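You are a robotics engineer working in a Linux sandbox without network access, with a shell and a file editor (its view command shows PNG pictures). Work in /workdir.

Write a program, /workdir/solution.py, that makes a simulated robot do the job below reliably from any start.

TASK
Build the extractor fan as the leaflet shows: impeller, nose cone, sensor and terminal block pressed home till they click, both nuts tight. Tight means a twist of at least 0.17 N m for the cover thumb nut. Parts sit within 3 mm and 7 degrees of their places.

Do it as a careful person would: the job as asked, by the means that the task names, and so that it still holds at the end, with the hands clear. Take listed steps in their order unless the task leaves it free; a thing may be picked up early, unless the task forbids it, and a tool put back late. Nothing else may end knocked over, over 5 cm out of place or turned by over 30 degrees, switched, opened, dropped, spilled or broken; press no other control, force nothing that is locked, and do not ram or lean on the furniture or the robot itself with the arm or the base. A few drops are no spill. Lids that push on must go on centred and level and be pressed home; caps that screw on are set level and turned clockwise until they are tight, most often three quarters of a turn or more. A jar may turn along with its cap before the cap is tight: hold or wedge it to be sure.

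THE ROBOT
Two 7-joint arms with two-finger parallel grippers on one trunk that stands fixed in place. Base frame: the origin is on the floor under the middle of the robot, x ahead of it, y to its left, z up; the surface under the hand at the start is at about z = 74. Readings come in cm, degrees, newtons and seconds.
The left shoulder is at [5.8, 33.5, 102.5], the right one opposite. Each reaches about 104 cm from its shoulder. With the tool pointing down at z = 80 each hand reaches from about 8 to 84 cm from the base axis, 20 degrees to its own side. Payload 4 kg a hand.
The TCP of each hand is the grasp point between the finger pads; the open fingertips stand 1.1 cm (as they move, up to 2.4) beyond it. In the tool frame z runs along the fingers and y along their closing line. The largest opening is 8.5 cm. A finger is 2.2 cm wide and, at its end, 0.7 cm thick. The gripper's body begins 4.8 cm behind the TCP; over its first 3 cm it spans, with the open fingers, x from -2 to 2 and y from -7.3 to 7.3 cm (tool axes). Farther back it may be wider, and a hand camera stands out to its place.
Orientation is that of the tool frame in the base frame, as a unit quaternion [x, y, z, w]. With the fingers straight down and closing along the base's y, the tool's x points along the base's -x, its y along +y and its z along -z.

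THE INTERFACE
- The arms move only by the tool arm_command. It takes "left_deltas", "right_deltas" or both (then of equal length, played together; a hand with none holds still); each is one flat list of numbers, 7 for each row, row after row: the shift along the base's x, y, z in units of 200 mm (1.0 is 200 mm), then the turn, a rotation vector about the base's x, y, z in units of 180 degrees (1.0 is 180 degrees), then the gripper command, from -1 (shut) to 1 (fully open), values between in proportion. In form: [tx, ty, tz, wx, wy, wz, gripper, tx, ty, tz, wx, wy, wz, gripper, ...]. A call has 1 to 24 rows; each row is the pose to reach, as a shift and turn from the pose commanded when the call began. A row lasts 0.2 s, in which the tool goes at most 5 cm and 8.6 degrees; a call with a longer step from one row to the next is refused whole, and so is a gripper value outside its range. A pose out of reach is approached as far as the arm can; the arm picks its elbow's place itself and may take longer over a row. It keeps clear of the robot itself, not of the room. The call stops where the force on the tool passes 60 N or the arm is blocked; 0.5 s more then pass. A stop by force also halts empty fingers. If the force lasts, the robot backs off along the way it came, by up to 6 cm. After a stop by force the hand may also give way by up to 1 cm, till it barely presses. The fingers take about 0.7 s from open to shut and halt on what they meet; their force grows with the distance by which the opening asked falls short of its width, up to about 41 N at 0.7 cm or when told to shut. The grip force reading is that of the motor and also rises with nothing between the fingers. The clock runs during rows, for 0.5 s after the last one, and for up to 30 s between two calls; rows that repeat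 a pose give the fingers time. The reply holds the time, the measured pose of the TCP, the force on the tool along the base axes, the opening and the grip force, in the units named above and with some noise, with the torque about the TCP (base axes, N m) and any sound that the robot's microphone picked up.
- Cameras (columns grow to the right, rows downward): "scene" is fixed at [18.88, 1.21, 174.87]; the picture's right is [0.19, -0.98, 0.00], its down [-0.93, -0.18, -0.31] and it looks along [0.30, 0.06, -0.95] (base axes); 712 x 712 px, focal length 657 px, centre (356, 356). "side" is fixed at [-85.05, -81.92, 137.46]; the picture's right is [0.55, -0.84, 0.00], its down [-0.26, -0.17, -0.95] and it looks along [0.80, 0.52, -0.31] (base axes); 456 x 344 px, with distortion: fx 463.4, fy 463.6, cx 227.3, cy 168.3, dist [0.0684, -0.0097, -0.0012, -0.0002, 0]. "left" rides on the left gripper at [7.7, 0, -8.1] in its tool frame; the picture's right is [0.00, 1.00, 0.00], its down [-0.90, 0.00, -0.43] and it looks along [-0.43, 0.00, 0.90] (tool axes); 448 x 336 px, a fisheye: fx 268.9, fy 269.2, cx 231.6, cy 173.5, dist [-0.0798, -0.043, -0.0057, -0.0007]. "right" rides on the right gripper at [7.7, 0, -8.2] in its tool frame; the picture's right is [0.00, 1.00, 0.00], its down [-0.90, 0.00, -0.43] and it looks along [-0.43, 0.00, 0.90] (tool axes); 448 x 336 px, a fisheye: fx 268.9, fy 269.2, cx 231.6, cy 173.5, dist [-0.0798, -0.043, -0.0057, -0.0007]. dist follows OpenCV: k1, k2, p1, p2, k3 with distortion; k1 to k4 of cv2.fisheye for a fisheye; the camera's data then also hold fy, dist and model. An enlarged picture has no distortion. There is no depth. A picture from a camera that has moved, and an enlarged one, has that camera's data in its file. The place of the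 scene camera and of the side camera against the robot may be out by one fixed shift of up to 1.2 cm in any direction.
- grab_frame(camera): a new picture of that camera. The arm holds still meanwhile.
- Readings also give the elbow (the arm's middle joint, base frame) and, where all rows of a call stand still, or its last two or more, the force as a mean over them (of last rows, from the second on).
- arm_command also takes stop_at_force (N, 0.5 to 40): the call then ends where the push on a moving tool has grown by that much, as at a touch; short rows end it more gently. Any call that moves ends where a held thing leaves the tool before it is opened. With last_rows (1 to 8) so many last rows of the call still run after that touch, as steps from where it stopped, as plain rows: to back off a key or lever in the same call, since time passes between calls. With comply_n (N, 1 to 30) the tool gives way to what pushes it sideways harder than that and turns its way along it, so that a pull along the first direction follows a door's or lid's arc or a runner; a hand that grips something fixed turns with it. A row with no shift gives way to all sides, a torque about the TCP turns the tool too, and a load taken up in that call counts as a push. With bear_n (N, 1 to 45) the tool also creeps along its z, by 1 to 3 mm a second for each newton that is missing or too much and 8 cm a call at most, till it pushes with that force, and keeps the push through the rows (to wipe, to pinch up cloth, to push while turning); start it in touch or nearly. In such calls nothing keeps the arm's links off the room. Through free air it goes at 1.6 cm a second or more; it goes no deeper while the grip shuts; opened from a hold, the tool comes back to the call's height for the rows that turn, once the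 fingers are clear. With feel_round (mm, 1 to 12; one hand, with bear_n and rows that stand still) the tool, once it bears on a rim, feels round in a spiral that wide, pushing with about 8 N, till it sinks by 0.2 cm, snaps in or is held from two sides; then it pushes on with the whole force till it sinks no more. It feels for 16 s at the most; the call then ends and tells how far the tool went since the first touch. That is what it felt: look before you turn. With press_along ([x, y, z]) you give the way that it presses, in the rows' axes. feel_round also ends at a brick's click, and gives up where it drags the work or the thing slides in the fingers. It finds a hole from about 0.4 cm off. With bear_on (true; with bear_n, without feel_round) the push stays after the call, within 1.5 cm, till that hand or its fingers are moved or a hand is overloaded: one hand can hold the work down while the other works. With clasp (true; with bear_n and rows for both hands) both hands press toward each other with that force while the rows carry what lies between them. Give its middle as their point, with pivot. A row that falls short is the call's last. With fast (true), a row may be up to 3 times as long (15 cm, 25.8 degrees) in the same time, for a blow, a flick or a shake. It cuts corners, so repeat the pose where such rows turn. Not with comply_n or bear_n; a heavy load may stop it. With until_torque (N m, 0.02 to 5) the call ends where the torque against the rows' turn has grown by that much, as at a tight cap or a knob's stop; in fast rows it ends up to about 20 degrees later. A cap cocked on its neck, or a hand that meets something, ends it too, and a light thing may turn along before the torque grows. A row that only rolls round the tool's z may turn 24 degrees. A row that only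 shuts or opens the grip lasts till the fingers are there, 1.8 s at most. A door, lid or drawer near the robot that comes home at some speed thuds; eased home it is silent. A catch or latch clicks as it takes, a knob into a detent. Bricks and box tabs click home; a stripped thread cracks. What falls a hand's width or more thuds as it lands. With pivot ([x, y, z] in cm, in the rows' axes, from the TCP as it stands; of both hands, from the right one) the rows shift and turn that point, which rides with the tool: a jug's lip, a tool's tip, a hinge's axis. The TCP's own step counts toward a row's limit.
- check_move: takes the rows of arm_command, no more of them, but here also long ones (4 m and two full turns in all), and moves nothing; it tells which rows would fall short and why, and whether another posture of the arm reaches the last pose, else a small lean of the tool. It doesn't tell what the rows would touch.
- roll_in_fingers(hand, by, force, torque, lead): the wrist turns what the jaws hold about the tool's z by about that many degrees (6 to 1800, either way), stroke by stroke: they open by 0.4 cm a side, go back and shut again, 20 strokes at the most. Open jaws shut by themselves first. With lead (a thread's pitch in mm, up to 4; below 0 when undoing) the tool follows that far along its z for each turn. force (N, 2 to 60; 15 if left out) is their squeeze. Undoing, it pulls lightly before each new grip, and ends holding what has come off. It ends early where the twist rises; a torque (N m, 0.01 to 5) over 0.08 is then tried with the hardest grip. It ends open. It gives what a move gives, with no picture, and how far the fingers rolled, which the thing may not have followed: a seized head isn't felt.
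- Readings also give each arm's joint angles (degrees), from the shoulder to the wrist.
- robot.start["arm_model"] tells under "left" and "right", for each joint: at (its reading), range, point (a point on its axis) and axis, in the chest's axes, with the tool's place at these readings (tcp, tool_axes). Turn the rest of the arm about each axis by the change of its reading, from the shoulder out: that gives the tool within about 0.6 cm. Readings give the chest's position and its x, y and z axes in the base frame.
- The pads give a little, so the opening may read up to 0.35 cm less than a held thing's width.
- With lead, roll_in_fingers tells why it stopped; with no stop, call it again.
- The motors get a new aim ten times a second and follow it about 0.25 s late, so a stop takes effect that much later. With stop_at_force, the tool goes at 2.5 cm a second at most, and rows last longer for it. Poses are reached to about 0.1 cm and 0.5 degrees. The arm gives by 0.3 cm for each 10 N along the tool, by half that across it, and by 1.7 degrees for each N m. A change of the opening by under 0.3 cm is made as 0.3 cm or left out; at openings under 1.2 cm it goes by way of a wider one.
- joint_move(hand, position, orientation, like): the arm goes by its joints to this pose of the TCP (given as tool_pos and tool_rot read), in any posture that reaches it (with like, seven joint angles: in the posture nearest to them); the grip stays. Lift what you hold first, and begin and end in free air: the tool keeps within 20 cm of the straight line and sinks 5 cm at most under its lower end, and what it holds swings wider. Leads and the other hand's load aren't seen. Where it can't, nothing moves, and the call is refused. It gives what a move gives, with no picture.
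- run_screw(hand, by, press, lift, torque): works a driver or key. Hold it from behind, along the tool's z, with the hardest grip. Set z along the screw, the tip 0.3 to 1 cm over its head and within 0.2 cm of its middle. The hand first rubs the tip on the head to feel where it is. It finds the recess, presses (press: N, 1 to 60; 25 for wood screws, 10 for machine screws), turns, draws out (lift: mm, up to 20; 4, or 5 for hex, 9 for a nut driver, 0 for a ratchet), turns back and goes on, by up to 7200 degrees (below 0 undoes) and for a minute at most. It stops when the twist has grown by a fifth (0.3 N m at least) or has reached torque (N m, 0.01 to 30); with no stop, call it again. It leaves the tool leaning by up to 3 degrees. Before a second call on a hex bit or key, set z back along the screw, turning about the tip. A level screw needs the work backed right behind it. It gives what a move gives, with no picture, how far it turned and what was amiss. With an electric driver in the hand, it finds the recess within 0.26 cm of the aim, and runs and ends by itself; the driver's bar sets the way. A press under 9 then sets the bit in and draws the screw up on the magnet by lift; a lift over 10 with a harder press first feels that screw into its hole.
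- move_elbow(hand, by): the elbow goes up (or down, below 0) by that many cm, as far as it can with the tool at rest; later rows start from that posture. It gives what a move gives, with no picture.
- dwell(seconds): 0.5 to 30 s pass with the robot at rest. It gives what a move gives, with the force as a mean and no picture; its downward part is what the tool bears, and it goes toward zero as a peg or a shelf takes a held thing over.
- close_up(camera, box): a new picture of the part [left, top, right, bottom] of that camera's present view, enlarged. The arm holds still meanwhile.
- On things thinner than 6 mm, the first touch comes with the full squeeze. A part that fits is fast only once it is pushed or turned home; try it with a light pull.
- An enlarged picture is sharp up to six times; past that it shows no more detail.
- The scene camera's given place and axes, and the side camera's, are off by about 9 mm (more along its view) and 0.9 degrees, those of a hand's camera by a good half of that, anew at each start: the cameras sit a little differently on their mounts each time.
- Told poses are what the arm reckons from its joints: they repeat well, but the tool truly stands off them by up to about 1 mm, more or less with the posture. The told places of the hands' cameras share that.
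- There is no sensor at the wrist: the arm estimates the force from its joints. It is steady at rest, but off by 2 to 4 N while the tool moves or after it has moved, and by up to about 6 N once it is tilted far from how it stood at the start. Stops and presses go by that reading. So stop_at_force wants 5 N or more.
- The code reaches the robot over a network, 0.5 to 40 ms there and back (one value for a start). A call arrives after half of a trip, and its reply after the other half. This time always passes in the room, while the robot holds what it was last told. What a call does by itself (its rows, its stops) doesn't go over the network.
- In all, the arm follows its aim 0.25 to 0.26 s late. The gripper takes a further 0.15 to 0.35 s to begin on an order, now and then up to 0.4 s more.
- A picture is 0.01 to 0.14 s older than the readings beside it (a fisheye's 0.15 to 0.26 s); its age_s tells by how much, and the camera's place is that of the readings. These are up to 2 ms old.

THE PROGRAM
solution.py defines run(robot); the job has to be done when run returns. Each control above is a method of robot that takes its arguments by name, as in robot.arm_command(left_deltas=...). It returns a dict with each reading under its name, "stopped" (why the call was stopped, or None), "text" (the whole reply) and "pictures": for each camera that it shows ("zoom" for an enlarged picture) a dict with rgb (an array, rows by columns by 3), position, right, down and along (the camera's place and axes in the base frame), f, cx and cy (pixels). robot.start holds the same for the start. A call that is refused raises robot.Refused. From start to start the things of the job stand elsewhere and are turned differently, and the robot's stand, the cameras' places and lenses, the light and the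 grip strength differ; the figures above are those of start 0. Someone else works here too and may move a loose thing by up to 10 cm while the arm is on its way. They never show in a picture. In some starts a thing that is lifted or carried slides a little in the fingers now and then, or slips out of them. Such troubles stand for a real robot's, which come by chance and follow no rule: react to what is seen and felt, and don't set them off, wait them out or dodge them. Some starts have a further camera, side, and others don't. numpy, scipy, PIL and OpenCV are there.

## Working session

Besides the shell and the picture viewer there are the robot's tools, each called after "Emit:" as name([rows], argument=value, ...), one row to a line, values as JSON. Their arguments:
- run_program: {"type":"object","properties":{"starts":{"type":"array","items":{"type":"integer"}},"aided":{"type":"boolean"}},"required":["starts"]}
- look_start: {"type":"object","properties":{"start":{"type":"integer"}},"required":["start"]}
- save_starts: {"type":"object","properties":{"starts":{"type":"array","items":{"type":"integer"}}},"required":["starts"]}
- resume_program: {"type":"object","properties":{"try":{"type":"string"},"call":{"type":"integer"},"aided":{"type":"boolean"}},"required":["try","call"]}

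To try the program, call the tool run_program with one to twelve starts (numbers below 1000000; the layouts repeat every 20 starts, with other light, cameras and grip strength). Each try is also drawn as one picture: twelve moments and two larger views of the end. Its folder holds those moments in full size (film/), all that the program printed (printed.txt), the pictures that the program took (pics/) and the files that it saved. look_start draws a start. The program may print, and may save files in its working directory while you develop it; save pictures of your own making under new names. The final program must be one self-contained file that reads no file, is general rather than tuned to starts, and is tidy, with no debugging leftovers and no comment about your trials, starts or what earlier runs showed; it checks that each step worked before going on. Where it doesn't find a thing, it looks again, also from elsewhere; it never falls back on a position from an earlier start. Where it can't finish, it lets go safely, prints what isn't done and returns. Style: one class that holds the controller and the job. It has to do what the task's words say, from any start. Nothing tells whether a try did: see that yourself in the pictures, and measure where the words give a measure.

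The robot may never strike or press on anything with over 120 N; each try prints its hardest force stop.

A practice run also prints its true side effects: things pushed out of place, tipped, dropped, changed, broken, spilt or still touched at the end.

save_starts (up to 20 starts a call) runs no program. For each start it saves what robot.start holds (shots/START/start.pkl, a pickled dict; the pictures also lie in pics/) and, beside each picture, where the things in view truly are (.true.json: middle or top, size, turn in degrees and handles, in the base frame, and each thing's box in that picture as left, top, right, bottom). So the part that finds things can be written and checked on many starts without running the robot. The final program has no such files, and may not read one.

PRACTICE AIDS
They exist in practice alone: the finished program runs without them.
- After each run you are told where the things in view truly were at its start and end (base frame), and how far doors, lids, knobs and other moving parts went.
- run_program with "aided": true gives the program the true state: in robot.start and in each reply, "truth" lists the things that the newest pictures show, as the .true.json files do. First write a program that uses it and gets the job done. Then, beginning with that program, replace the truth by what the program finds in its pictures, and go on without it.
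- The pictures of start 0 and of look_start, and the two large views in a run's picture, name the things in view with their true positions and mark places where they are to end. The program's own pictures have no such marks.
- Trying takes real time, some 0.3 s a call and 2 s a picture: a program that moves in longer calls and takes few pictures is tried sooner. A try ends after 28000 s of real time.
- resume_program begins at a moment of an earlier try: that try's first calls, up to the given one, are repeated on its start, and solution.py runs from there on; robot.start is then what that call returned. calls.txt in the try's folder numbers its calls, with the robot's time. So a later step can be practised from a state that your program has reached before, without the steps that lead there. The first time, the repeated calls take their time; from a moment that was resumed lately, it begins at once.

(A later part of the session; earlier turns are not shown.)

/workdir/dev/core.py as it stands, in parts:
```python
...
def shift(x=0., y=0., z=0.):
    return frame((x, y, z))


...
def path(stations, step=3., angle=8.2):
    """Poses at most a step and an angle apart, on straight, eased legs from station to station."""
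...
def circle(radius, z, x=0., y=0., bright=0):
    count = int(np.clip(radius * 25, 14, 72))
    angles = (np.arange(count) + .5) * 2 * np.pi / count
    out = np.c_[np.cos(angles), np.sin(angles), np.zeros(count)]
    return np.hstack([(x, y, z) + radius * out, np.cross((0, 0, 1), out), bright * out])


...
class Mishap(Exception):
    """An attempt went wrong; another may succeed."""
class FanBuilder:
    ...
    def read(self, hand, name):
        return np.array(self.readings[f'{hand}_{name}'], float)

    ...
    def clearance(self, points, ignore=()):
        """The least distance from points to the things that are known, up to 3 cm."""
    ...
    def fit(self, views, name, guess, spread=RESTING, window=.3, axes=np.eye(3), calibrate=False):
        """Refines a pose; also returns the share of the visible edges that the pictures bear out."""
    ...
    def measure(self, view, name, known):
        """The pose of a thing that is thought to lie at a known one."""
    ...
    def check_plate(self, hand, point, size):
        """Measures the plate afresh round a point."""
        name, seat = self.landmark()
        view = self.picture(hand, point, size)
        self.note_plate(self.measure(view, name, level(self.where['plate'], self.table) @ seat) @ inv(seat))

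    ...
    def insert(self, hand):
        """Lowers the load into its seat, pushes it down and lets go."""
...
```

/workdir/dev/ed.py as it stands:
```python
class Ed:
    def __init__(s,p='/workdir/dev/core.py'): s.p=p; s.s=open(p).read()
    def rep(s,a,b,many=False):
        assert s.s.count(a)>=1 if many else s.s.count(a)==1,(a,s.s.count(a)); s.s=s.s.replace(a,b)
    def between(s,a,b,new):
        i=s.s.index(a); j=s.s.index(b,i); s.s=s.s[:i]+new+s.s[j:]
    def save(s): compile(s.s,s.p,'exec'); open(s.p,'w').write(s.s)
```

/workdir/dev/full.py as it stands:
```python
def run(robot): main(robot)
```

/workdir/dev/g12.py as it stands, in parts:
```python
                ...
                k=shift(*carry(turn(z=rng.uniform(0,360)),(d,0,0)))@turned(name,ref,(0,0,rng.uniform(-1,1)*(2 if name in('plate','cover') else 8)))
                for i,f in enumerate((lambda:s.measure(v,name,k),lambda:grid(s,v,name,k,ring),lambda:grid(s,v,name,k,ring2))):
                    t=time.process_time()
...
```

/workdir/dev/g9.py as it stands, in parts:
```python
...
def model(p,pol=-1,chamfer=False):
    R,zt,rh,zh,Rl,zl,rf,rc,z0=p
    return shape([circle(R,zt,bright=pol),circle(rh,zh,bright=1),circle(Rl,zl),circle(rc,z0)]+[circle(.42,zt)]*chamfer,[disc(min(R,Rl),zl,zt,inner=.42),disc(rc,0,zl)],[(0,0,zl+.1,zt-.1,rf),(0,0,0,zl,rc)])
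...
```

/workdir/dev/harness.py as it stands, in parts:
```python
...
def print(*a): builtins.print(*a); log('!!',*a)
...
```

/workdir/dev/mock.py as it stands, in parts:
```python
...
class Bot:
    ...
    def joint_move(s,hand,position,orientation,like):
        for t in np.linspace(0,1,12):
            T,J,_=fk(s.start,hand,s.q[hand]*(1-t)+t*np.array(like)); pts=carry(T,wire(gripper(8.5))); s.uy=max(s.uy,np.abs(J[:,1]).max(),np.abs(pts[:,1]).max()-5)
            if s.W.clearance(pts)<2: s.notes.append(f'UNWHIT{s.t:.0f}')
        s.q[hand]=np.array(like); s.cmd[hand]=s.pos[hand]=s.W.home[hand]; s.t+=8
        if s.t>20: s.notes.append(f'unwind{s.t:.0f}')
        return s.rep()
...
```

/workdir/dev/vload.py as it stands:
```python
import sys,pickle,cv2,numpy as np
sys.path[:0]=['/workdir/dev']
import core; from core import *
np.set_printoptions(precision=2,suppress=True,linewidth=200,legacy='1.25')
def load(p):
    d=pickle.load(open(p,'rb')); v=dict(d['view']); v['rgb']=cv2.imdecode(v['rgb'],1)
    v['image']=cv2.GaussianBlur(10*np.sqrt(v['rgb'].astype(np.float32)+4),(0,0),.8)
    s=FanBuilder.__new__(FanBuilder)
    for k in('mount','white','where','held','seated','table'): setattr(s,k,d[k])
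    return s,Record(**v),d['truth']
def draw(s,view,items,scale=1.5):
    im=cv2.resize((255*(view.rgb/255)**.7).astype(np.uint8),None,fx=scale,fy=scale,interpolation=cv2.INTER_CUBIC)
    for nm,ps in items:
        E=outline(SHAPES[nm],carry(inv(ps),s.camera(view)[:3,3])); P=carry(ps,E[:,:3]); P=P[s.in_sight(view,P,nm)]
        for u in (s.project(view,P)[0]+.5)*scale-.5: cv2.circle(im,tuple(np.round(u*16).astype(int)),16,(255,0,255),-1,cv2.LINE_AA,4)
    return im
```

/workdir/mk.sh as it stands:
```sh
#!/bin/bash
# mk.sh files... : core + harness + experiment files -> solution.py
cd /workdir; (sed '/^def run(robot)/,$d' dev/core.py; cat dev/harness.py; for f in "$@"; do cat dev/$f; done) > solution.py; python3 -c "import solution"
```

```bash
cd /workdir && cat > /tmp/e.py <<'EOF'
import sys; sys.path.insert(0,'/workdir/dev')
from ed import Ed
e=Ed()
e.between('    def measure(self, view, name, known):','    def check_plate(self','''    def measure(self, view, name, known):
        """The pose of a thing that is thought to lie at a known one, or within a finger's width of it."""
        fits = [self.fit([view], name, known, window=.4)]
        if fits[0][1] < .9:
            offsets = np.vstack([circle(.55, 0)[::2, :3], circle(1.05, 0)[::2, :3]])
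            fits += [self.fit([view], name, shift(*offset) @ known, window=.4) for offset in offsets]
        pose, share = max(fits, key=second)
        if share < .55:
            raise Mishap(f'the {name} is not where it was')
        return pose

''')
e.rep('count=1, fine=False, sweep=360):','count=1, fine=False):')
e.rep('''        sweep = min(sweep, model.period) if rest[2, 2] > .9 else sweep
''','''        sweep = model.period if rest[2, 2] > .9 else 360
''')
e.rep('if fine or patch[margin:-margin, margin:-margin].any():','if patch[margin:-margin, margin:-margin].any():')
e.save()
EOF
python3 /tmp/e.py; diff dev/core_v5.py dev/core.py; python3 -c "
import sys; sys.path.insert(0,'dev')
from core import *
print(circle(.55,0)[::2,:3].round(2), circle(1.05,0)[::2,:3].round(2))"
```

```text
209,211c209,211
< NUT = shape([circle(1.2, 2.15, bright=-1), circle(.33, 2.15, bright=1), circle(1.245, .78), circle(.71, 0)],
<             [disc(1.2, .78, 2.15), disc(.71, 0, .78)],
<             [(0, 0, .78, 2.1, 1.245), (0, 0, 0, .78, .71)])
---
> NUT = shape([circle(1.2, 2.15), circle(.33, 2.12, bright=1), circle(1.2, .78), circle(.69, 0)],
>             [disc(1.2, .78, 2.15, inner=.4), disc(.69, 0, .78)],
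>             [(0, 0, .88, 2.05, 1.26), (0, 0, 0, .78, .69)], bulk=[disc(1.25, .78, 2.15)])
220c220
< def step(tray, seat, depth, grips, clicks=False, flat=False, marked=False):
---
> def step(tray, seat, depth, grips, thread=0., clicks=False, flat=False, marked=False):
223,224c223,224
<     Its `grips` are (heading, width, height of the fingertips). A `marked` part shows which way up
<     it belongs only by the look of its top face.
---
>     Its `grips` are (heading, width, height of the fingertips). A nut has that much `thread` to run down.
>     A `marked` part shows which way up it belongs only by the look of its top face.
226c226,227
<     return Record(tray=tray, seat=seat, depth=depth, grips=grips, clicks=clicks, flat=flat, marked=marked)
---
>     return Record(tray=tray, seat=seat, depth=depth, grips=grips, thread=thread, clicks=clicks, flat=flat,
>                   marked=marked)
239,240c240,241
<     'first nut': step('cover tray', shift(*POSTS[0], 7.29), 1, [(0, 2.5, 1.1)]),
<     'second nut': step('cover tray', shift(*POSTS[1], 7.29), 1, [(0, 2.5, 1.1)]),
---
>     'first nut': step('cover tray', shift(*POSTS[0], 7.29), 1, [(0, 2.5, 1.1)], thread=.58),
>     'second nut': step('cover tray', shift(*POSTS[1], 7.29), 1, [(0, 2.5, 1.1)], thread=.58),
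596a598
>         self.table = self.table_for.get(hand, self.table)
773,774c775,776
<         period = model.period if rest[2, 2] > .9 else 360
<         yaws = np.arange(0, period or 1, np.degrees((2 if fine else 6) * grain / model.radius))
---
>         sweep = model.period if rest[2, 2] > .9 else 360
>         yaws = np.arange(-sweep / 2, sweep / 2 or 1, np.degrees((2 if fine else 6) * grain / model.radius))
923a926
>         self.table = self.table_for[view.hand]
970,971c973,976
<         pose, share = max((pair for pair in fits if hull(name, pair[0])[:, 2].min() > self.table - .4),
<                           key=second, default=(None, 0))
---
>         taken = [middle(other, pose) for other, pose in self.where.items() if SHAPES[other] is SHAPES[name]]
>         fits = [(pose, share) for pose, share in fits if hull(name, pose)[:, 2].min() > self.table - .4
>                 and all(norm(middle(name, pose) - point) > 1.5 for point in taken)]
>         pose, share = max(fits, key=second, default=(None, 0))
979,984c984,990
<         """The pose of a loose part that is thought to lie at a known one."""
<         centre = middle(name, known)
<         seen = self.scan(view, name, shift(z=-centre[2]) @ known, centre, 1.5, fine=True)[0][1]
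<         guesses = (known, seen) if norm(middle(name, seen) - centre) > .2 else (known,)
<         pose, share = max((self.fit([view], name, guess, window=.4) for guess in guesses), key=second)
<         if share < .45 or pose[:3, 2] @ known[:3, 2] < 0:
---
>         """The pose of a thing that is thought to lie at a known one, or within a finger's width of it."""
>         fits = [self.fit([view], name, known, window=.4)]
>         if fits[0][1] < .9:
>             offsets = np.vstack([circle(.55, 0)[::2, :3], circle(1.05, 0)[::2, :3]])
>             fits += [self.fit([view], name, shift(*offset) @ known, window=.4) for offset in offsets]
>         pose, share = max(fits, key=second)
>         if share < .55:
992,996c998
<         pose, share = self.fit([view], name, level(self.where['plate'], self.table_for[hand]) @ seat,
<                                (.5, .5, .02, .05, .05, 2), .4)
<         if share < .45:
<             raise Mishap('the back plate is not where it was')
<         self.note_plate(pose @ inv(seat))
---
>         self.note_plate(self.measure(view, name, level(self.where['plate'], self.table) @ seat) @ inv(seat))
1292c1294
<         if job.clicks or gap() > .12 and SHAPES[name] is not NUT:
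---
>         if job.clicks or gap() > .12 and not job.thread:
1333,1334c1335,1336
<         heading, resists, gap = 40 - 25 * SIDE[hand], False, .6
<         for _ in range(12):
---
>         heading, resists, gap = 40 - 25 * SIDE[hand], False, STEPS[name].thread
>         for _ in range(8):
1376c1378
<             if norm((place - job.seat)[:2, 3]) < .25 and (place - job.seat)[2, 3] < .8 * job.depth and place[2, 2] > .99:
---
>             if norm((place - job.seat)[:2, 3]) < .5 and (place - job.seat)[2, 3] < .8 * job.depth and place[2, 2] > .99:
1383c1385
<         if SHAPES[name] is NUT:
---
>         if job.thread:
[[ 0.54  0.12  0.  ]
 [ 0.24  0.5   0.  ]
 [-0.24  0.5   0.  ]
 [-0.54  0.12  0.  ]
 [-0.43 -0.34  0.  ]
 [-0.   -0.55  0.  ]
 [ 0.43 -0.34  0.  ]] [[ 1.04  0.13  0.  ]
 [ 0.86  0.6   0.  ]
 [ 0.49  0.93  0.  ]
 [-0.    1.05  0.  ]
 [-0.49  0.93  0.  ]
 [-0.86  0.6   0.  ]
 [-1.04  0.13  0.  ]
 [-0.98 -0.37  0.  ]
 [-0.7  -0.79  0.  ]
 [-0.25 -1.02  0.  ]
 [ 0.25 -1.02  0.  ]
 [ 0.7  -0.79  0.  ]
 [ 0.98 -0.37  0.  ]]
```

```bash
cd /workdir && export OMP_NUM_THREADS=1; ls runs | tail -12; (cd dev && timeout 500 python3 g12.py 033_start12 033_start13 > /tmp/g12.out 2>&1) & (timeout 560 python3 dev/mock.py "range(0,8)" > /tmp/m0.out 2>&1); wait; cat /tmp/g12.out /tmp/m0.out
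```

```text
028_start11
028_start2
028_start7
028_start8
029_start11
030_start11
031_start2
032_start2
033_start12
033_start13
033_start14
033_start15
0/0 t=596 y=52/47 unw=1 The fan is built. | 
1/1 t=565 y=53/53 unw=0 The fan is built. | 
2/2 t=552 y=52/47 unw=0 The fan is built. | 
3/3 t=520 y=52/46 unw=0 The fan is built. | 
4/4 t=585 y=54/53 unw=1 The fan is built. | 
5/5 t=579 y=50/56 unw=2 The fan is built. | UNWHIT297
6/6 t=588 y=50/49 unw=2 The fan is built. | 
```

```bash
cd /workdir && cat /tmp/g12.out; ps aux | grep python | head
```

```text
agent     7889  0.0  0.0   4320  2640 ?        S    21:25   0:00 grep python
```

```bash
cd /workdir/dev && export OMP_NUM_THREADS=1; sed -i 's/enumerate((lambda:s.measure(v,name,k),lambda:grid(s,v,name,k,ring),lambda:grid(s,v,name,k,ring2)))/enumerate((lambda:s.measure(v,name,k),))/' g12.py; (timeout 550 python3 g12.py 033_start12 > /tmp/g12.out 2>&1) & (timeout 550 python3 g12.py 033_start13 > /tmp/g12b.out 2>&1); wait; cat /tmp/g12.out /tmp/g12b.out
```

```text
('block', 0.35) [6 0 0] [0 0 0] [0 0 0]
('block', 0.9) [6 0 0] [0 0 0] [0 0 0]
('board', 0.35) [1 0 0] [0 0 0] [0 0 0]
('board', 0.9) [1 0 0] [0 0 0] [0 0 0]
('capacitor', 0.35) [2 0 0] [0 0 0] [0 0 0]
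('capacitor', 0.9) [2 0 0] [0 0 0] [0 0 0]
('cone', 0.35) [1 0 0] [0 0 0] [0 0 0]
('cone', 0.9) [1 0 0] [0 0 0] [0 0 0]
('cover', 0.35) [11  0  0] [0 0 0] [0 0 0]
('cover', 0.9) [11  0  0] [0 0 0] [0 0 0]
('impeller', 0.35) [1 0 0] [0 0 0] [0 0 0]
('impeller', 0.9) [1 0 0] [0 0 0] [0 0 0]
('motor', 0.35) [1 0 0] [0 0 0] [0 0 0]
('motor', 0.9) [1 0 0] [0 0 0] [0 0 0]
('nut', 0.35) [2 0 0] [0 0 0] [0 0 0]
('nut', 0.9) [2 0 0] [0 0 0] [0 0 0]
('plate', 0.35) [8 0 0] [0 0 0] [0 0 0]
('plate', 0.9) [8 0 0] [0 0 0] [0 0 0]
('sensor', 0.35) [5 0 0] [0 0 0] [0 0 0]
('sensor', 0.9) [5 0 0] [0 0 0] [0 0 0]
[75.09  0.    0.  ]
('block', 0.35) [10  0  0] [0 0 0] [0 0 0]
('block', 0.9) [10  0  0] [0 0 0] [0 0 0]
('board', 0.35) [1 0 0] [0 0 0] [0 0 0]
('board', 0.9) [1 0 0] [0 0 0] [0 0 0]
('capacitor', 0.35) [2 0 0] [0 0 0] [0 0 0]
('capacitor', 0.9) [2 0 0] [0 0 0] [0 0 0]
('cone', 0.35) [1 0 0] [0 0 0] [0 0 0]
('cone', 0.9) [1 0 0] [0 0 0] [0 0 0]
('cover', 0.35) [12  0  0] [0 0 0] [0 0 0]
('cover', 0.9) [12  0  0] [0 0 0] [0 0 0]
('impeller', 0.35) [1 0 0] [0 0 0] [0 0 0]
('impeller', 0.9) [1 0 0] [0 0 0] [0 0 0]
('motor', 0.35) [1 0 0] [0 0 0] [0 0 0]
('motor', 0.9) [1 0 0] [0 0 0] [0 0 0]
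('nut', 0.35) [3 0 0] [0 0 0] [0 0 0]
('nut', 0.9) [3 0 0] [0 0 0] [0 0 0]
('plate', 0.35) [8 0 0] [0 0 0] [0 0 0]
('plate', 0.9) [8 0 0] [0 0 0] [0 0 0]
('sensor', 0.35) [4 0 0] [0 0 0] [0 0 0]
('sensor', 0.9) [4 0 0] [0 0 0] [0 0 0]
[74.67  0.    0.  ]
```

```bash
cd /workdir && export OMP_NUM_THREADS=1; cat > /tmp/p.py <<'EOF'
import re
p='/workdir/dev/mock.py'; s=open(p).read()
s=s.replace("if s.W.clearance(pts)<2: s.notes.append(f'UNWHIT{s.t:.0f}')","if s.W.clearance(pts)<2: s.notes.append(f'UNWHIT{s.t:.0f}:{t:.2f}:{s.W.clearance(pts):.1f}:{T[:3,3].round()}:'+min(s.T,key=lambda m:s.W.clearance(pts,[o for o in s.T if o!=m])))")
open(p,'w').write(s)
EOF
python3 /tmp/p.py; (timeout 500 python3 dev/mock.py "[5]" > /tmp/m0.out 2>&1) & (timeout 500 python3 dev/mock.py "[9]" > /tmp/m1.out 2>&1); wait; cat /tmp/m0.out /tmp/m1.out
```

```text
5/5 t=579 y=50/56 unw=2 The fan is built. | UNWHIT297:0.09:1.9:[ 46.  31. 101.]:terminal block
9/9 t=546 y=53/47 unw=4 The fan is built. | UNWHIT188:0.09:0.8:[ 44.  28. 100.]:sensor UNWHIT188:0.18:1.0:[ 44.  30. 100.]:sensor UNWHIT266:0.09:0.6:[ 45.  20. 100.]:terminal block
```

```bash
cd /workdir && cp dev/core.py dev/core_v6.py && ./mk.sh full.py; df -h /workdir | tail -1; du -sh runs
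```

```text
/dev/vda        252G  3.1G   79G   4% /
1.6G	runs
```

Emit:
run_program(starts=[16,17,18,19], aided=true)

```text
start 16: the program ran to its end; ended at 1106 s after 443 calls; force stops 0; side effects: none; picture: runs/034_start16/film.png
truly, at the start (base frame, cm): fan back plate middle [52.7, 3.5, 78.1], turned -96.0 degrees; fan motor middle [49.0, 28.0, 76.3], turned 169.0 degrees; timer board middle [60.1, 23.7, 76.5], turned -106.0 degrees; capacitor middle [62.8, 36.0, 76.3], turned -42.0 degrees; fan cover middle [56.7, -22.3, 78.6], turned -77.0 degrees; impeller middle [48.9, 37.4, 75.7], turned -106.0 degrees; nose cone middle [53.6, 24.4, 75.1], turned 167.0 degrees; humidity sensor middle [57.0, 30.3, 75.0], turned -151.0 degrees; terminal block middle [62.3, 32.0, 75.0], turned 174.0 degrees; cover thumb nut middle [42.3, -16.2, 75.5], turned -140.0 degrees; cover thumb nut middle [46.8, -33.3, 75.5], turned -149.0 degrees; fan cover tray middle [53.3, -23.1, 74.6], turned -77.0 degrees; fan parts tray middle [54.6, 31.6, 74.7], turned -106.0 degrees
truly, at the end (base frame, cm): fan back plate middle [52.8, 3.5, 78.1], turned -96.0 degrees; fan motor middle [52.8, 3.5, 76.4], turned 162.0 degrees; timer board middle [53.3, -3.0, 76.6], turned -96.0 degrees; capacitor middle [48.9, 10.3, 76.4], turned -81.0 degrees; fan cover middle [52.8, 3.5, 78.7], turned -96.0 degrees; impeller middle [52.8, 3.5, 78.5], turned -108.0 degrees; nose cone middle [52.8, 3.5, 80.0], turned 141.0 degrees; humidity sensor middle [53.9, 9.8, 76.2], turned -96.0 degrees; terminal block middle [46.4, 4.2, 76.0], turned 84.0 degrees; cover thumb nut middle [59.8, 9.2, 82.4], turned -85.0 degrees; cover thumb nut middle [45.7, -2.2, 82.4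], turned -29.0 degrees; fan parts tray middle [54.6, 31.6, 74.7], turned -106.0 degrees; fan cover tray middle [53.3, -23.1, 74.6], turned -77.0 degrees
The fan is built.

start 17: the program ran to its end; ended at 937 s after 328 calls; force stops 0; side effects: none; picture: runs/034_start17/film.png
truly, at the start (base frame, cm): fan back plate middle [46.7, 9.7, 78.1], turned -91.0 degrees; fan motor middle [39.9, 34.5, 76.3], turned 97.0 degrees; timer board middle [56.2, 28.3, 76.5], turned -98.0 degrees; capacitor middle [58.1, 42.8, 76.3], turned -98.0 degrees; fan cover middle [51.0, -16.4, 78.6], turned -74.0 degrees; impeller middle [44.1, 43.0, 75.7], turned 63.0 degrees; nose cone middle [49.8, 27.1, 75.1], turned 0.0 degrees; humidity sensor middle [45.5, 35.0, 75.0], turned -171.0 degrees; terminal block middle [43.4, 26.9, 75.0], turned 164.0 degrees; cover thumb nut middle [38.1, -22.8, 75.5], turned 11.0 degrees; cover thumb nut middle [40.2, -27.2, 75.5], turned -71.0 degrees; fan parts tray middle [49.7, 35.3, 74.7], turned -98.0 degrees; fan cover tray middle [48.2, -19.6, 74.6], turned -71.0 degrees; fan leaflet middle [82.1, 15.2, 87.3], turned -87.0 degrees
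truly, at the end (base frame, cm): fan back plate middle [46.7, 9.7, 78.1], turned -91.0 degrees; fan motor middle [39.0, 30.4, 75.9], turned 88.0 degrees; timer board middle [56.2, 28.3, 76.5], turned -98.0 degrees; capacitor middle [58.1, 42.8, 76.3], turned -98.0 degrees; fan cover middle [51.0, -16.4, 78.6], turned -74.0 degrees; impeller middle [44.1, 43.0, 75.7], turned 63.0 degrees; nose cone middle [49.8, 27.1, 75.1], turned 0.0 degrees; humidity sensor middle [45.5, 35.0, 75.0], turned -154.0 degrees; terminal block middle [43.4, 26.9, 75.0], turned 164.0 degrees; cover thumb nut middle [38.1, -22.8, 75.5], turned 11.0 degrees; cover thumb nut middle [40.2, -27.2, 75.5], turned -71.0 degrees; fan parts tray middle [49.7, 35.3, 74.7], turned -98.0 degrees; fan cover tray middle [48.2, -19.6, 74.6], turned -71.0 degrees
Trouble: the motor left the fingers.
Trouble: the motor is not where it was.
Trouble: the motor is not where it was.
Trouble: the motor is not where it was.
Trouble: the motor is not where it was.
Trouble: the motor is not where it was.
Not done: motor, impeller, nose cone, timer board, capacitor, sensor, terminal block, cover, first nut, second nut

start 18: the program ran to its end; ended at 1150 s after 476 calls; force stops 0; side effects: none; picture: runs/034_start18/film.png
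truly, at the start (base frame, cm): fan back plate middle [50.9, 7.0, 78.1], turned -83.0 degrees; fan motor middle [47.2, 27.0, 76.3], turned -86.0 degrees; timer board middle [64.1, 28.1, 76.5], turned -86.0 degrees; capacitor middle [54.5, 28.2, 76.3], turned -160.0 degrees; fan cover middle [55.7, -19.2, 78.6], turned -97.0 degrees; impeller middle [51.5, 40.0, 75.7], turned 96.0 degrees; nose cone middle [66.0, 32.0, 75.1], turned 76.0 degrees; humidity sensor middle [43.4, 41.5, 75.0], turned -164.0 degrees; terminal block middle [65.6, 42.8, 75.0], turned -180.0 degrees; cover thumb nut middle [40.5, -8.0, 75.5], turned -152.0 degrees; cover thumb nut middle [44.0, -22.1, 75.5], turned -25.0 degrees; fan cover tray middle [52.2, -18.8, 74.6], turned -97.0 degrees; fan parts tray middle [56.2, 33.6, 74.7], turned -86.0 degrees
truly, at the end (base frame, cm): fan back plate middle [50.8, 7.0, 78.1], turned -84.0 degrees; fan motor middle [50.8, 7.0, 76.4], turned -103.0 degrees; timer board middle [52.7, 0.8, 76.6], turned -84.0 degrees; capacitor middle [45.7, 12.8, 76.4], turned 179.0 degrees; fan cover middle [50.8, 7.0, 78.7], turned -83.0 degrees; impeller middle [50.8, 7.0, 78.5], turned 80.0 degrees; nose cone middle [50.8, 7.0, 80.0], turned 13.0 degrees; humidity sensor middle [50.6, 13.4, 76.2], turned -84.0 degrees; terminal block middle [44.5, 6.3, 76.0], turned 96.0 degrees; cover thumb nut middle [56.4, 14.1, 82.4], turned -167.0 degrees; cover thumb nut middle [45.2, -0.1, 82.4], turned 28.0 degrees; fan parts tray middle [56.2, 33.6, 74.7], turned -86.0 degrees; fan cover tray middle [52.2, -18.8, 74.6], turned -97.0 degrees
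The fan is built.

start 19: the program ran to its end; ended at 1139 s after 453 calls; force stops 0; side effects: none; picture: runs/034_start19/film.png
truly, at the start (base frame, cm): fan back plate middle [43.0, 3.7, 78.1], turned -83.0 degrees; fan motor middle [34.7, 23.7, 76.3], turned 100.0 degrees; timer board middle [51.0, 22.5, 76.5], turned -90.0 degrees; capacitor middle [49.5, 30.6, 76.3], turned 18.0 degrees; fan cover middle [49.7, -20.4, 78.6], turned -85.0 degrees; impeller middle [36.5, 32.5, 75.7], turned -90.0 degrees; nose cone middle [41.6, 24.1, 75.1], turned -130.0 degrees; humidity sensor middle [53.8, 25.3, 75.0], turned -157.0 degrees; terminal block middle [53.4, 38.0, 75.0], turned -179.0 degrees; cover thumb nut middle [33.0, -13.3, 75.5], turned 56.0 degrees; cover thumb nut middle [33.5, -26.1, 75.5], turned -167.0 degrees; fan parts tray middle [43.5, 28.5, 74.7], turned -90.0 degrees; fan cover tray middle [46.3, -20.7, 74.6], turned -85.0 degrees; fan leaflet middle [78.3, -8.4, 87.3], turned -97.0 degrees
truly, at the end (base frame, cm): fan back plate middle [43.0, 3.4, 78.1], turned -83.0 degrees; fan motor middle [43.0, 3.3, 76.4], turned 99.0 degrees; timer board middle [44.9, -2.8, 76.6], turned -83.0 degrees; capacitor middle [37.8, 9.1, 76.4], turned 5.0 degrees; fan cover middle [43.0, 3.4, 78.7], turned -83.0 degrees; impeller middle [43.0, 3.3, 78.5], turned -95.0 degrees; nose cone middle [43.0, 3.3, 80.0], turned -129.0 degrees; humidity sensor middle [42.7, 9.8, 76.2], turned -83.0 degrees; terminal block middle [36.7, 2.6, 76.0], turned 97.0 degrees; cover thumb nut middle [37.4, -3.7, 82.4], turned 120.0 degrees; cover thumb nut middle [48.6, 10.5, 82.4], turned -118.0 degrees; fan parts tray middle [43.5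, 28.5, 74.7], turned -90.0 degrees; fan cover tray middle [46.3, -20.7, 74.6], turned -85.0 degrees
The fan is built.
```

```bash
cd /workdir && cat ev.sh; ./ev.sh 034_start17 230 | cut -c1-230 | sed -n 1,110p
```

```text
#!/bin/bash
# ev.sh run : events only
grep -E '^(!!|# (MARK install|UNWIND|EXAMINE|choose|marks|nut end|mount|END))|heard|roll_in|REFUSED|left the|no longer' /workdir/runs/$1*/log.txt | sed 's/arm_command //; s/left_deltas/L/; s/right_deltas/R/; s/ q=\[[^]]*\]//; s/ T=\[[^]]*\]//; s/the force on the tool changed.*/F/; s/stop_at_force/sf/; s/ pos=\[[^]]*\]//' | tr -d "'" | cut -c1-${2:-200}
# UNWIND left
# UNWIND right
# mount 8 [ 0.01 -0.45  0.52] [ 0.11 -0.07 -0.09] table 74.00 bright 128.92 noise 0.44
# mount 8 [ 0.11 -0.33 -0.39] [-0.27  0.09 -0.52] table 74.03 bright 117.95 noise 0.26
# MARK install motor 60 t 155.90 cpu 69.58
# choose present left motor seating_grasps 1.21 open 5.20 hd -21 lean 0 strain 0.00
# choose pick left motor seating_grasps 1.21 open 5.20 hd -21 lean 0 strain 0.00
71 {L: 21} t=175.8 F=[0.2, -0.1, -0.9] w=2.15 g=1.0 || stopped in row 11 (left hand): the held thing left the tool; the commanded pose is now the measured one
!! Trouble: the motor left the fingers.
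# MARK install motor 80 t 209.60 cpu 96.65
# EXAMINE motor [37.17 30.51 76.33] True [(0.88, -0.72), (0.39, -0.91), (0.38, -0.97), (0.34, -0.98), (0.32, 0.48), (0.32, -0.99), (0.31, -0.06), (0.31, -0.82)] rest [(0.32, -1.0)] | err[-0.01  0.07 -0.01] yaw=55.0 tilt=136 foot=7
# choose present left motor turning_grasps 11.60 open 5.20 hd -34 lean 13 strain 1
# UNWIND-no: SHOVE motor
# EXAMINE motor [39.37 31.05 76.33] False [(0.55, -0.87), (0.43, -0.81), (0.4, 0.89), (0.4, 0.85), (0.39, -0.91), (0.37, -0.99), (0.35, -0.86), (0.34, 0.91)] rest [(0.35, 0.33)]
# EXAMINE motor [41.47 16.55 76.43] True [(0.59, -0.7), (0.59, -0.74), (0.57, -0.68), (0.55, -0.62), (0.53, -0.77), (0.47, -0.62), (0.39, -0.53), (0.36, -0.82)] rest [(0.0, 0.0)] | err[  2.52 -21.36  11.87] yaw=88.0 tilt=137 foot=
# choose present left motor turning_grasps 2.85 open 5.20 hd 99 lean 14 strain 0.84
# choose pick left motor turning_grasps 2.85 open 5.20 hd 99 lean 14 strain 0.84
!! Trouble: the motor is not where it was.
# MARK install motor 121 t 338.50 cpu 160.44
# EXAMINE motor [39.37 31.05 76.33] True [(0.56, -0.87), (0.55, -0.86), (0.45, -0.88), (0.38, -0.91), (0.38, -0.99), (0.36, -0.82), (0.36, -0.9), (0.35, -0.94)] rest [(0.25, -1.0)] | err[-0.12  0.55  0.06] yaw=88.0 tilt=137 foot=7
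# choose present left motor turning_grasps 3.72 open 5.20 hd -180 lean -8 strain 0.87
# choose pick left motor turning_grasps 3.72 open 5.20 hd -180 lean -8 strain 0.87
# UNWIND left
!! Trouble: the motor is not where it was.
# UNWIND left
# MARK install motor 147 t 428.70 cpu 203.35
# EXAMINE motor [39.38 31.05 76.33] False [(0.51, -0.88), (0.47, -0.82), (0.38, 0.86), (0.37, 0.34), (0.37, -0.89), (0.37, -0.92), (0.37, -0.99), (0.33, 0.98)] rest [(0.29, 0.91)]
# EXAMINE motor [41.48 16.45 76.43] True [(0.61, -0.7), (0.59, -0.63), (0.55, -0.6), (0.55, -0.73), (0.53, -0.6), (0.5, -0.76), (0.38, -0.54), (0.34, -0.87)] rest [(0.0, 0.0)] | err[  2.68 -21.71  12.34] yaw=88.0 tilt=137 foot=73.
# choose present left motor turning_grasps 2.85 open 5.19 hd 98 lean 15 strain 0.84
# choose pick left motor turning_grasps 2.85 open 5.19 hd 98 lean 15 strain 0.84
!! Trouble: the motor is not where it was.
# MARK install motor 175 t 514.50 cpu 248.34
# EXAMINE motor [46.28  9.49 76.43] False [(0.41, -0.97), (0.39, -0.86), (0.39, -0.99), (0.37, -0.98), (0.36, -0.04), (0.34, 0.97), (0.34, -0.98), (0.33, -0.97)] rest [(0.28, -0.04)]
# EXAMINE motor [26.18  6.49 75.93] False [(0.31, 0.08), (0.3, 0.08), (0.3, -0.03), (0.28, 0.11), (0.27, -0.45), (0.27, -0.99), (0.25, -0.05), (0.25, -0.98)] rest [(0.2, -0.92)]
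# EXAMINE motor [48.18  3.49 76.42] False [(0.54, -0.61), (0.5, -0.74), (0.43, -0.87), (0.4, -0.7), (0.4, -0.81), (0.38, 0.09), (0.38, -0.79), (0.35, -0.01)] rest [(0.33, -0.78)]
# EXAMINE motor [39.41 31.65 76.33] False [(0.46, -0.87), (0.44, -0.88), (0.37, -0.6), (0.36, 0.16), (0.35, 0.17), (0.35, 0.15), (0.35, -0.92), (0.34, 0.21)] rest [(0.35, -0.05)]
# EXAMINE motor [61.61 24.35 76.32] False [(0.37, -1.0), (0.37, -1.0), (0.32, -0.95), (0.31, -0.89), (0.3, -0.86), (0.3, -0.94), (0.29, 0.09), (0.29, -0.95)] rest [(0.27, 0.51)]
# EXAMINE motor [36.11 27.15 76.32] False [(0.37, -0.81), (0.33, -0.84), (0.31, 0.69), (0.3, -0.89), (0.28, -0.82), (0.28, -0.88), (0.28, -0.98), (0.27, 0.77)] rest [(0.29, 0.67)]
# EXAMINE motor [48.17  8.1  76.43] False [(0.43, -0.86), (0.39, -0.95), (0.38, -0.91), (0.38, -0.98), (0.38, -0.99), (0.37, -0.99), (0.36, 0.08), (0.36, -0.99)] rest [(0.32, 0.06)]
# EXAMINE motor [47.07  2.3  76.42] False [(0.39, -0.01), (0.38, -0.01), (0.35, -0.96), (0.34, -0.99), (0.34, -1.0), (0.33, -0.96), (0.33, -0.96), (0.31, 0.1)] rest [(0.29, -0.96)]
# EXAMINE motor [59.71 45.45 75.92] False [(0.31, -0.62), (0.27, 0.07), (0.27, 0.04), (0.26, 0.06), (0.25, -0.99), (0.24, -0.93), (0.23, 0.04), (0.23, -0.83)] rest [(0.19, 0.35)]
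# EXAMINE motor [61.81 45.15 75.92] False [(0.3, 0.27), (0.27, 0.27), (0.27, 0.26), (0.26, 0.21), (0.26, 0.06), (0.26, 0.06), (0.26, 0.05), (0.25, 0.1)] rest [(0.3, 0.27)]
# EXAMINE motor [40.11 48.55 75.92] False [(0.27, -0.63), (0.23, -0.39), (0.23, -0.4), (0.22, 0.94), (0.22, 0.94), (0.22, 0.93), (0.2, -0.06), (0.2, -0.1)] rest [(0.21, 0.94)]
# EXAMINE motor [26.11 20.75 75.93] False [(0.21, 0.08), (0.2, 0.26), (0.2, -0.04), (0.19, 0.16), (0.19, -0.0), (0.18, 0.01), (0.17, 0.3), (0.17, -0.38)] rest [(0.21, -0.03)]
# EXAMINE motor [39.41 46.95 76.32] False [(0.29, -0.96), (0.29, -0.97), (0.27, -0.24), (0.27, -0.66), (0.26, -0.96), (0.25, 0.09), (0.24, -0.42), (0.24, -0.93)] rest [(0.21, -0.89)]
# EXAMINE motor [37.51 46.45 76.32] False [(0.24, -0.08), (0.24, -0.08), (0.22, 0.44), (0.22, 0.23), (0.21, 0.46), (0.2, -0.19), (0.19, -0.3), (0.18, 0.52)] rest [(0.21, -0.2)]
# EXAMINE motor [40.47  9.9  76.43] True [(0.95, -0.78), (0.9, -0.92), (0.75, -0.9), (0.7, -0.91), (0.65, -0.88), (0.64, 0.89), (0.64, -0.92), (0.61, 0.9)] rest [(0.0, -1.0)] | err[  1.32 -30.42  15.05] yaw=88.0 tilt=137 foot=73.0
# choose present left motor turning_grasps 2.74 open 5.20 hd 93 lean 8 strain 0.84
# choose pick left motor turning_grasps 2.74 open 5.20 hd 93 lean 8 strain 0.84
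!! Trouble: the motor is not where it was.
# MARK install motor 298 t 851.20 cpu 403.10
# EXAMINE motor [46.32  9.28 76.43] False [(0.43, -0.84), (0.43, -0.98), (0.4, -0.86), (0.39, -0.85), (0.39, -0.97), (0.36, -0.89), (0.35, -0.97), (0.35, -0.99)] rest [(0.29, -0.31)]
# EXAMINE motor [47.82  7.28 76.43] False [(0.41, -0.96), (0.41, -0.98), (0.4, -0.92), (0.4, -0.99), (0.38, 1.0), (0.37, -0.87), (0.35, 0.99), (0.35, 0.07)] rest [(0.32, 0.05)]
# EXAMINE motor [40.22  9.68 76.43] True [(1.0, -0.7), (0.9, -0.94), (0.81, -0.79), (0.8, -0.86), (0.78, 0.95), (0.75, -0.87), (0.6, 0.86), (0.6, -0.93)] rest [(0.0, -0.0)] | err[  0.75 -29.88  14.13] yaw=88.0 tilt=137 foot=73.0 m
# choose present left motor turning_grasps 2.82 open 5.20 hd 88 lean 14 strain 0.83
# choose pick left motor turning_grasps 2.82 open 5.20 hd 88 lean 14 strain 0.83
!! Trouble: the motor is not where it was.
# UNWIND left
!! Not done: motor, impeller, nose cone, timer board, capacitor, sensor, terminal block, cover, first nut, second nut
# END t 936.70 cpu 436.08
```

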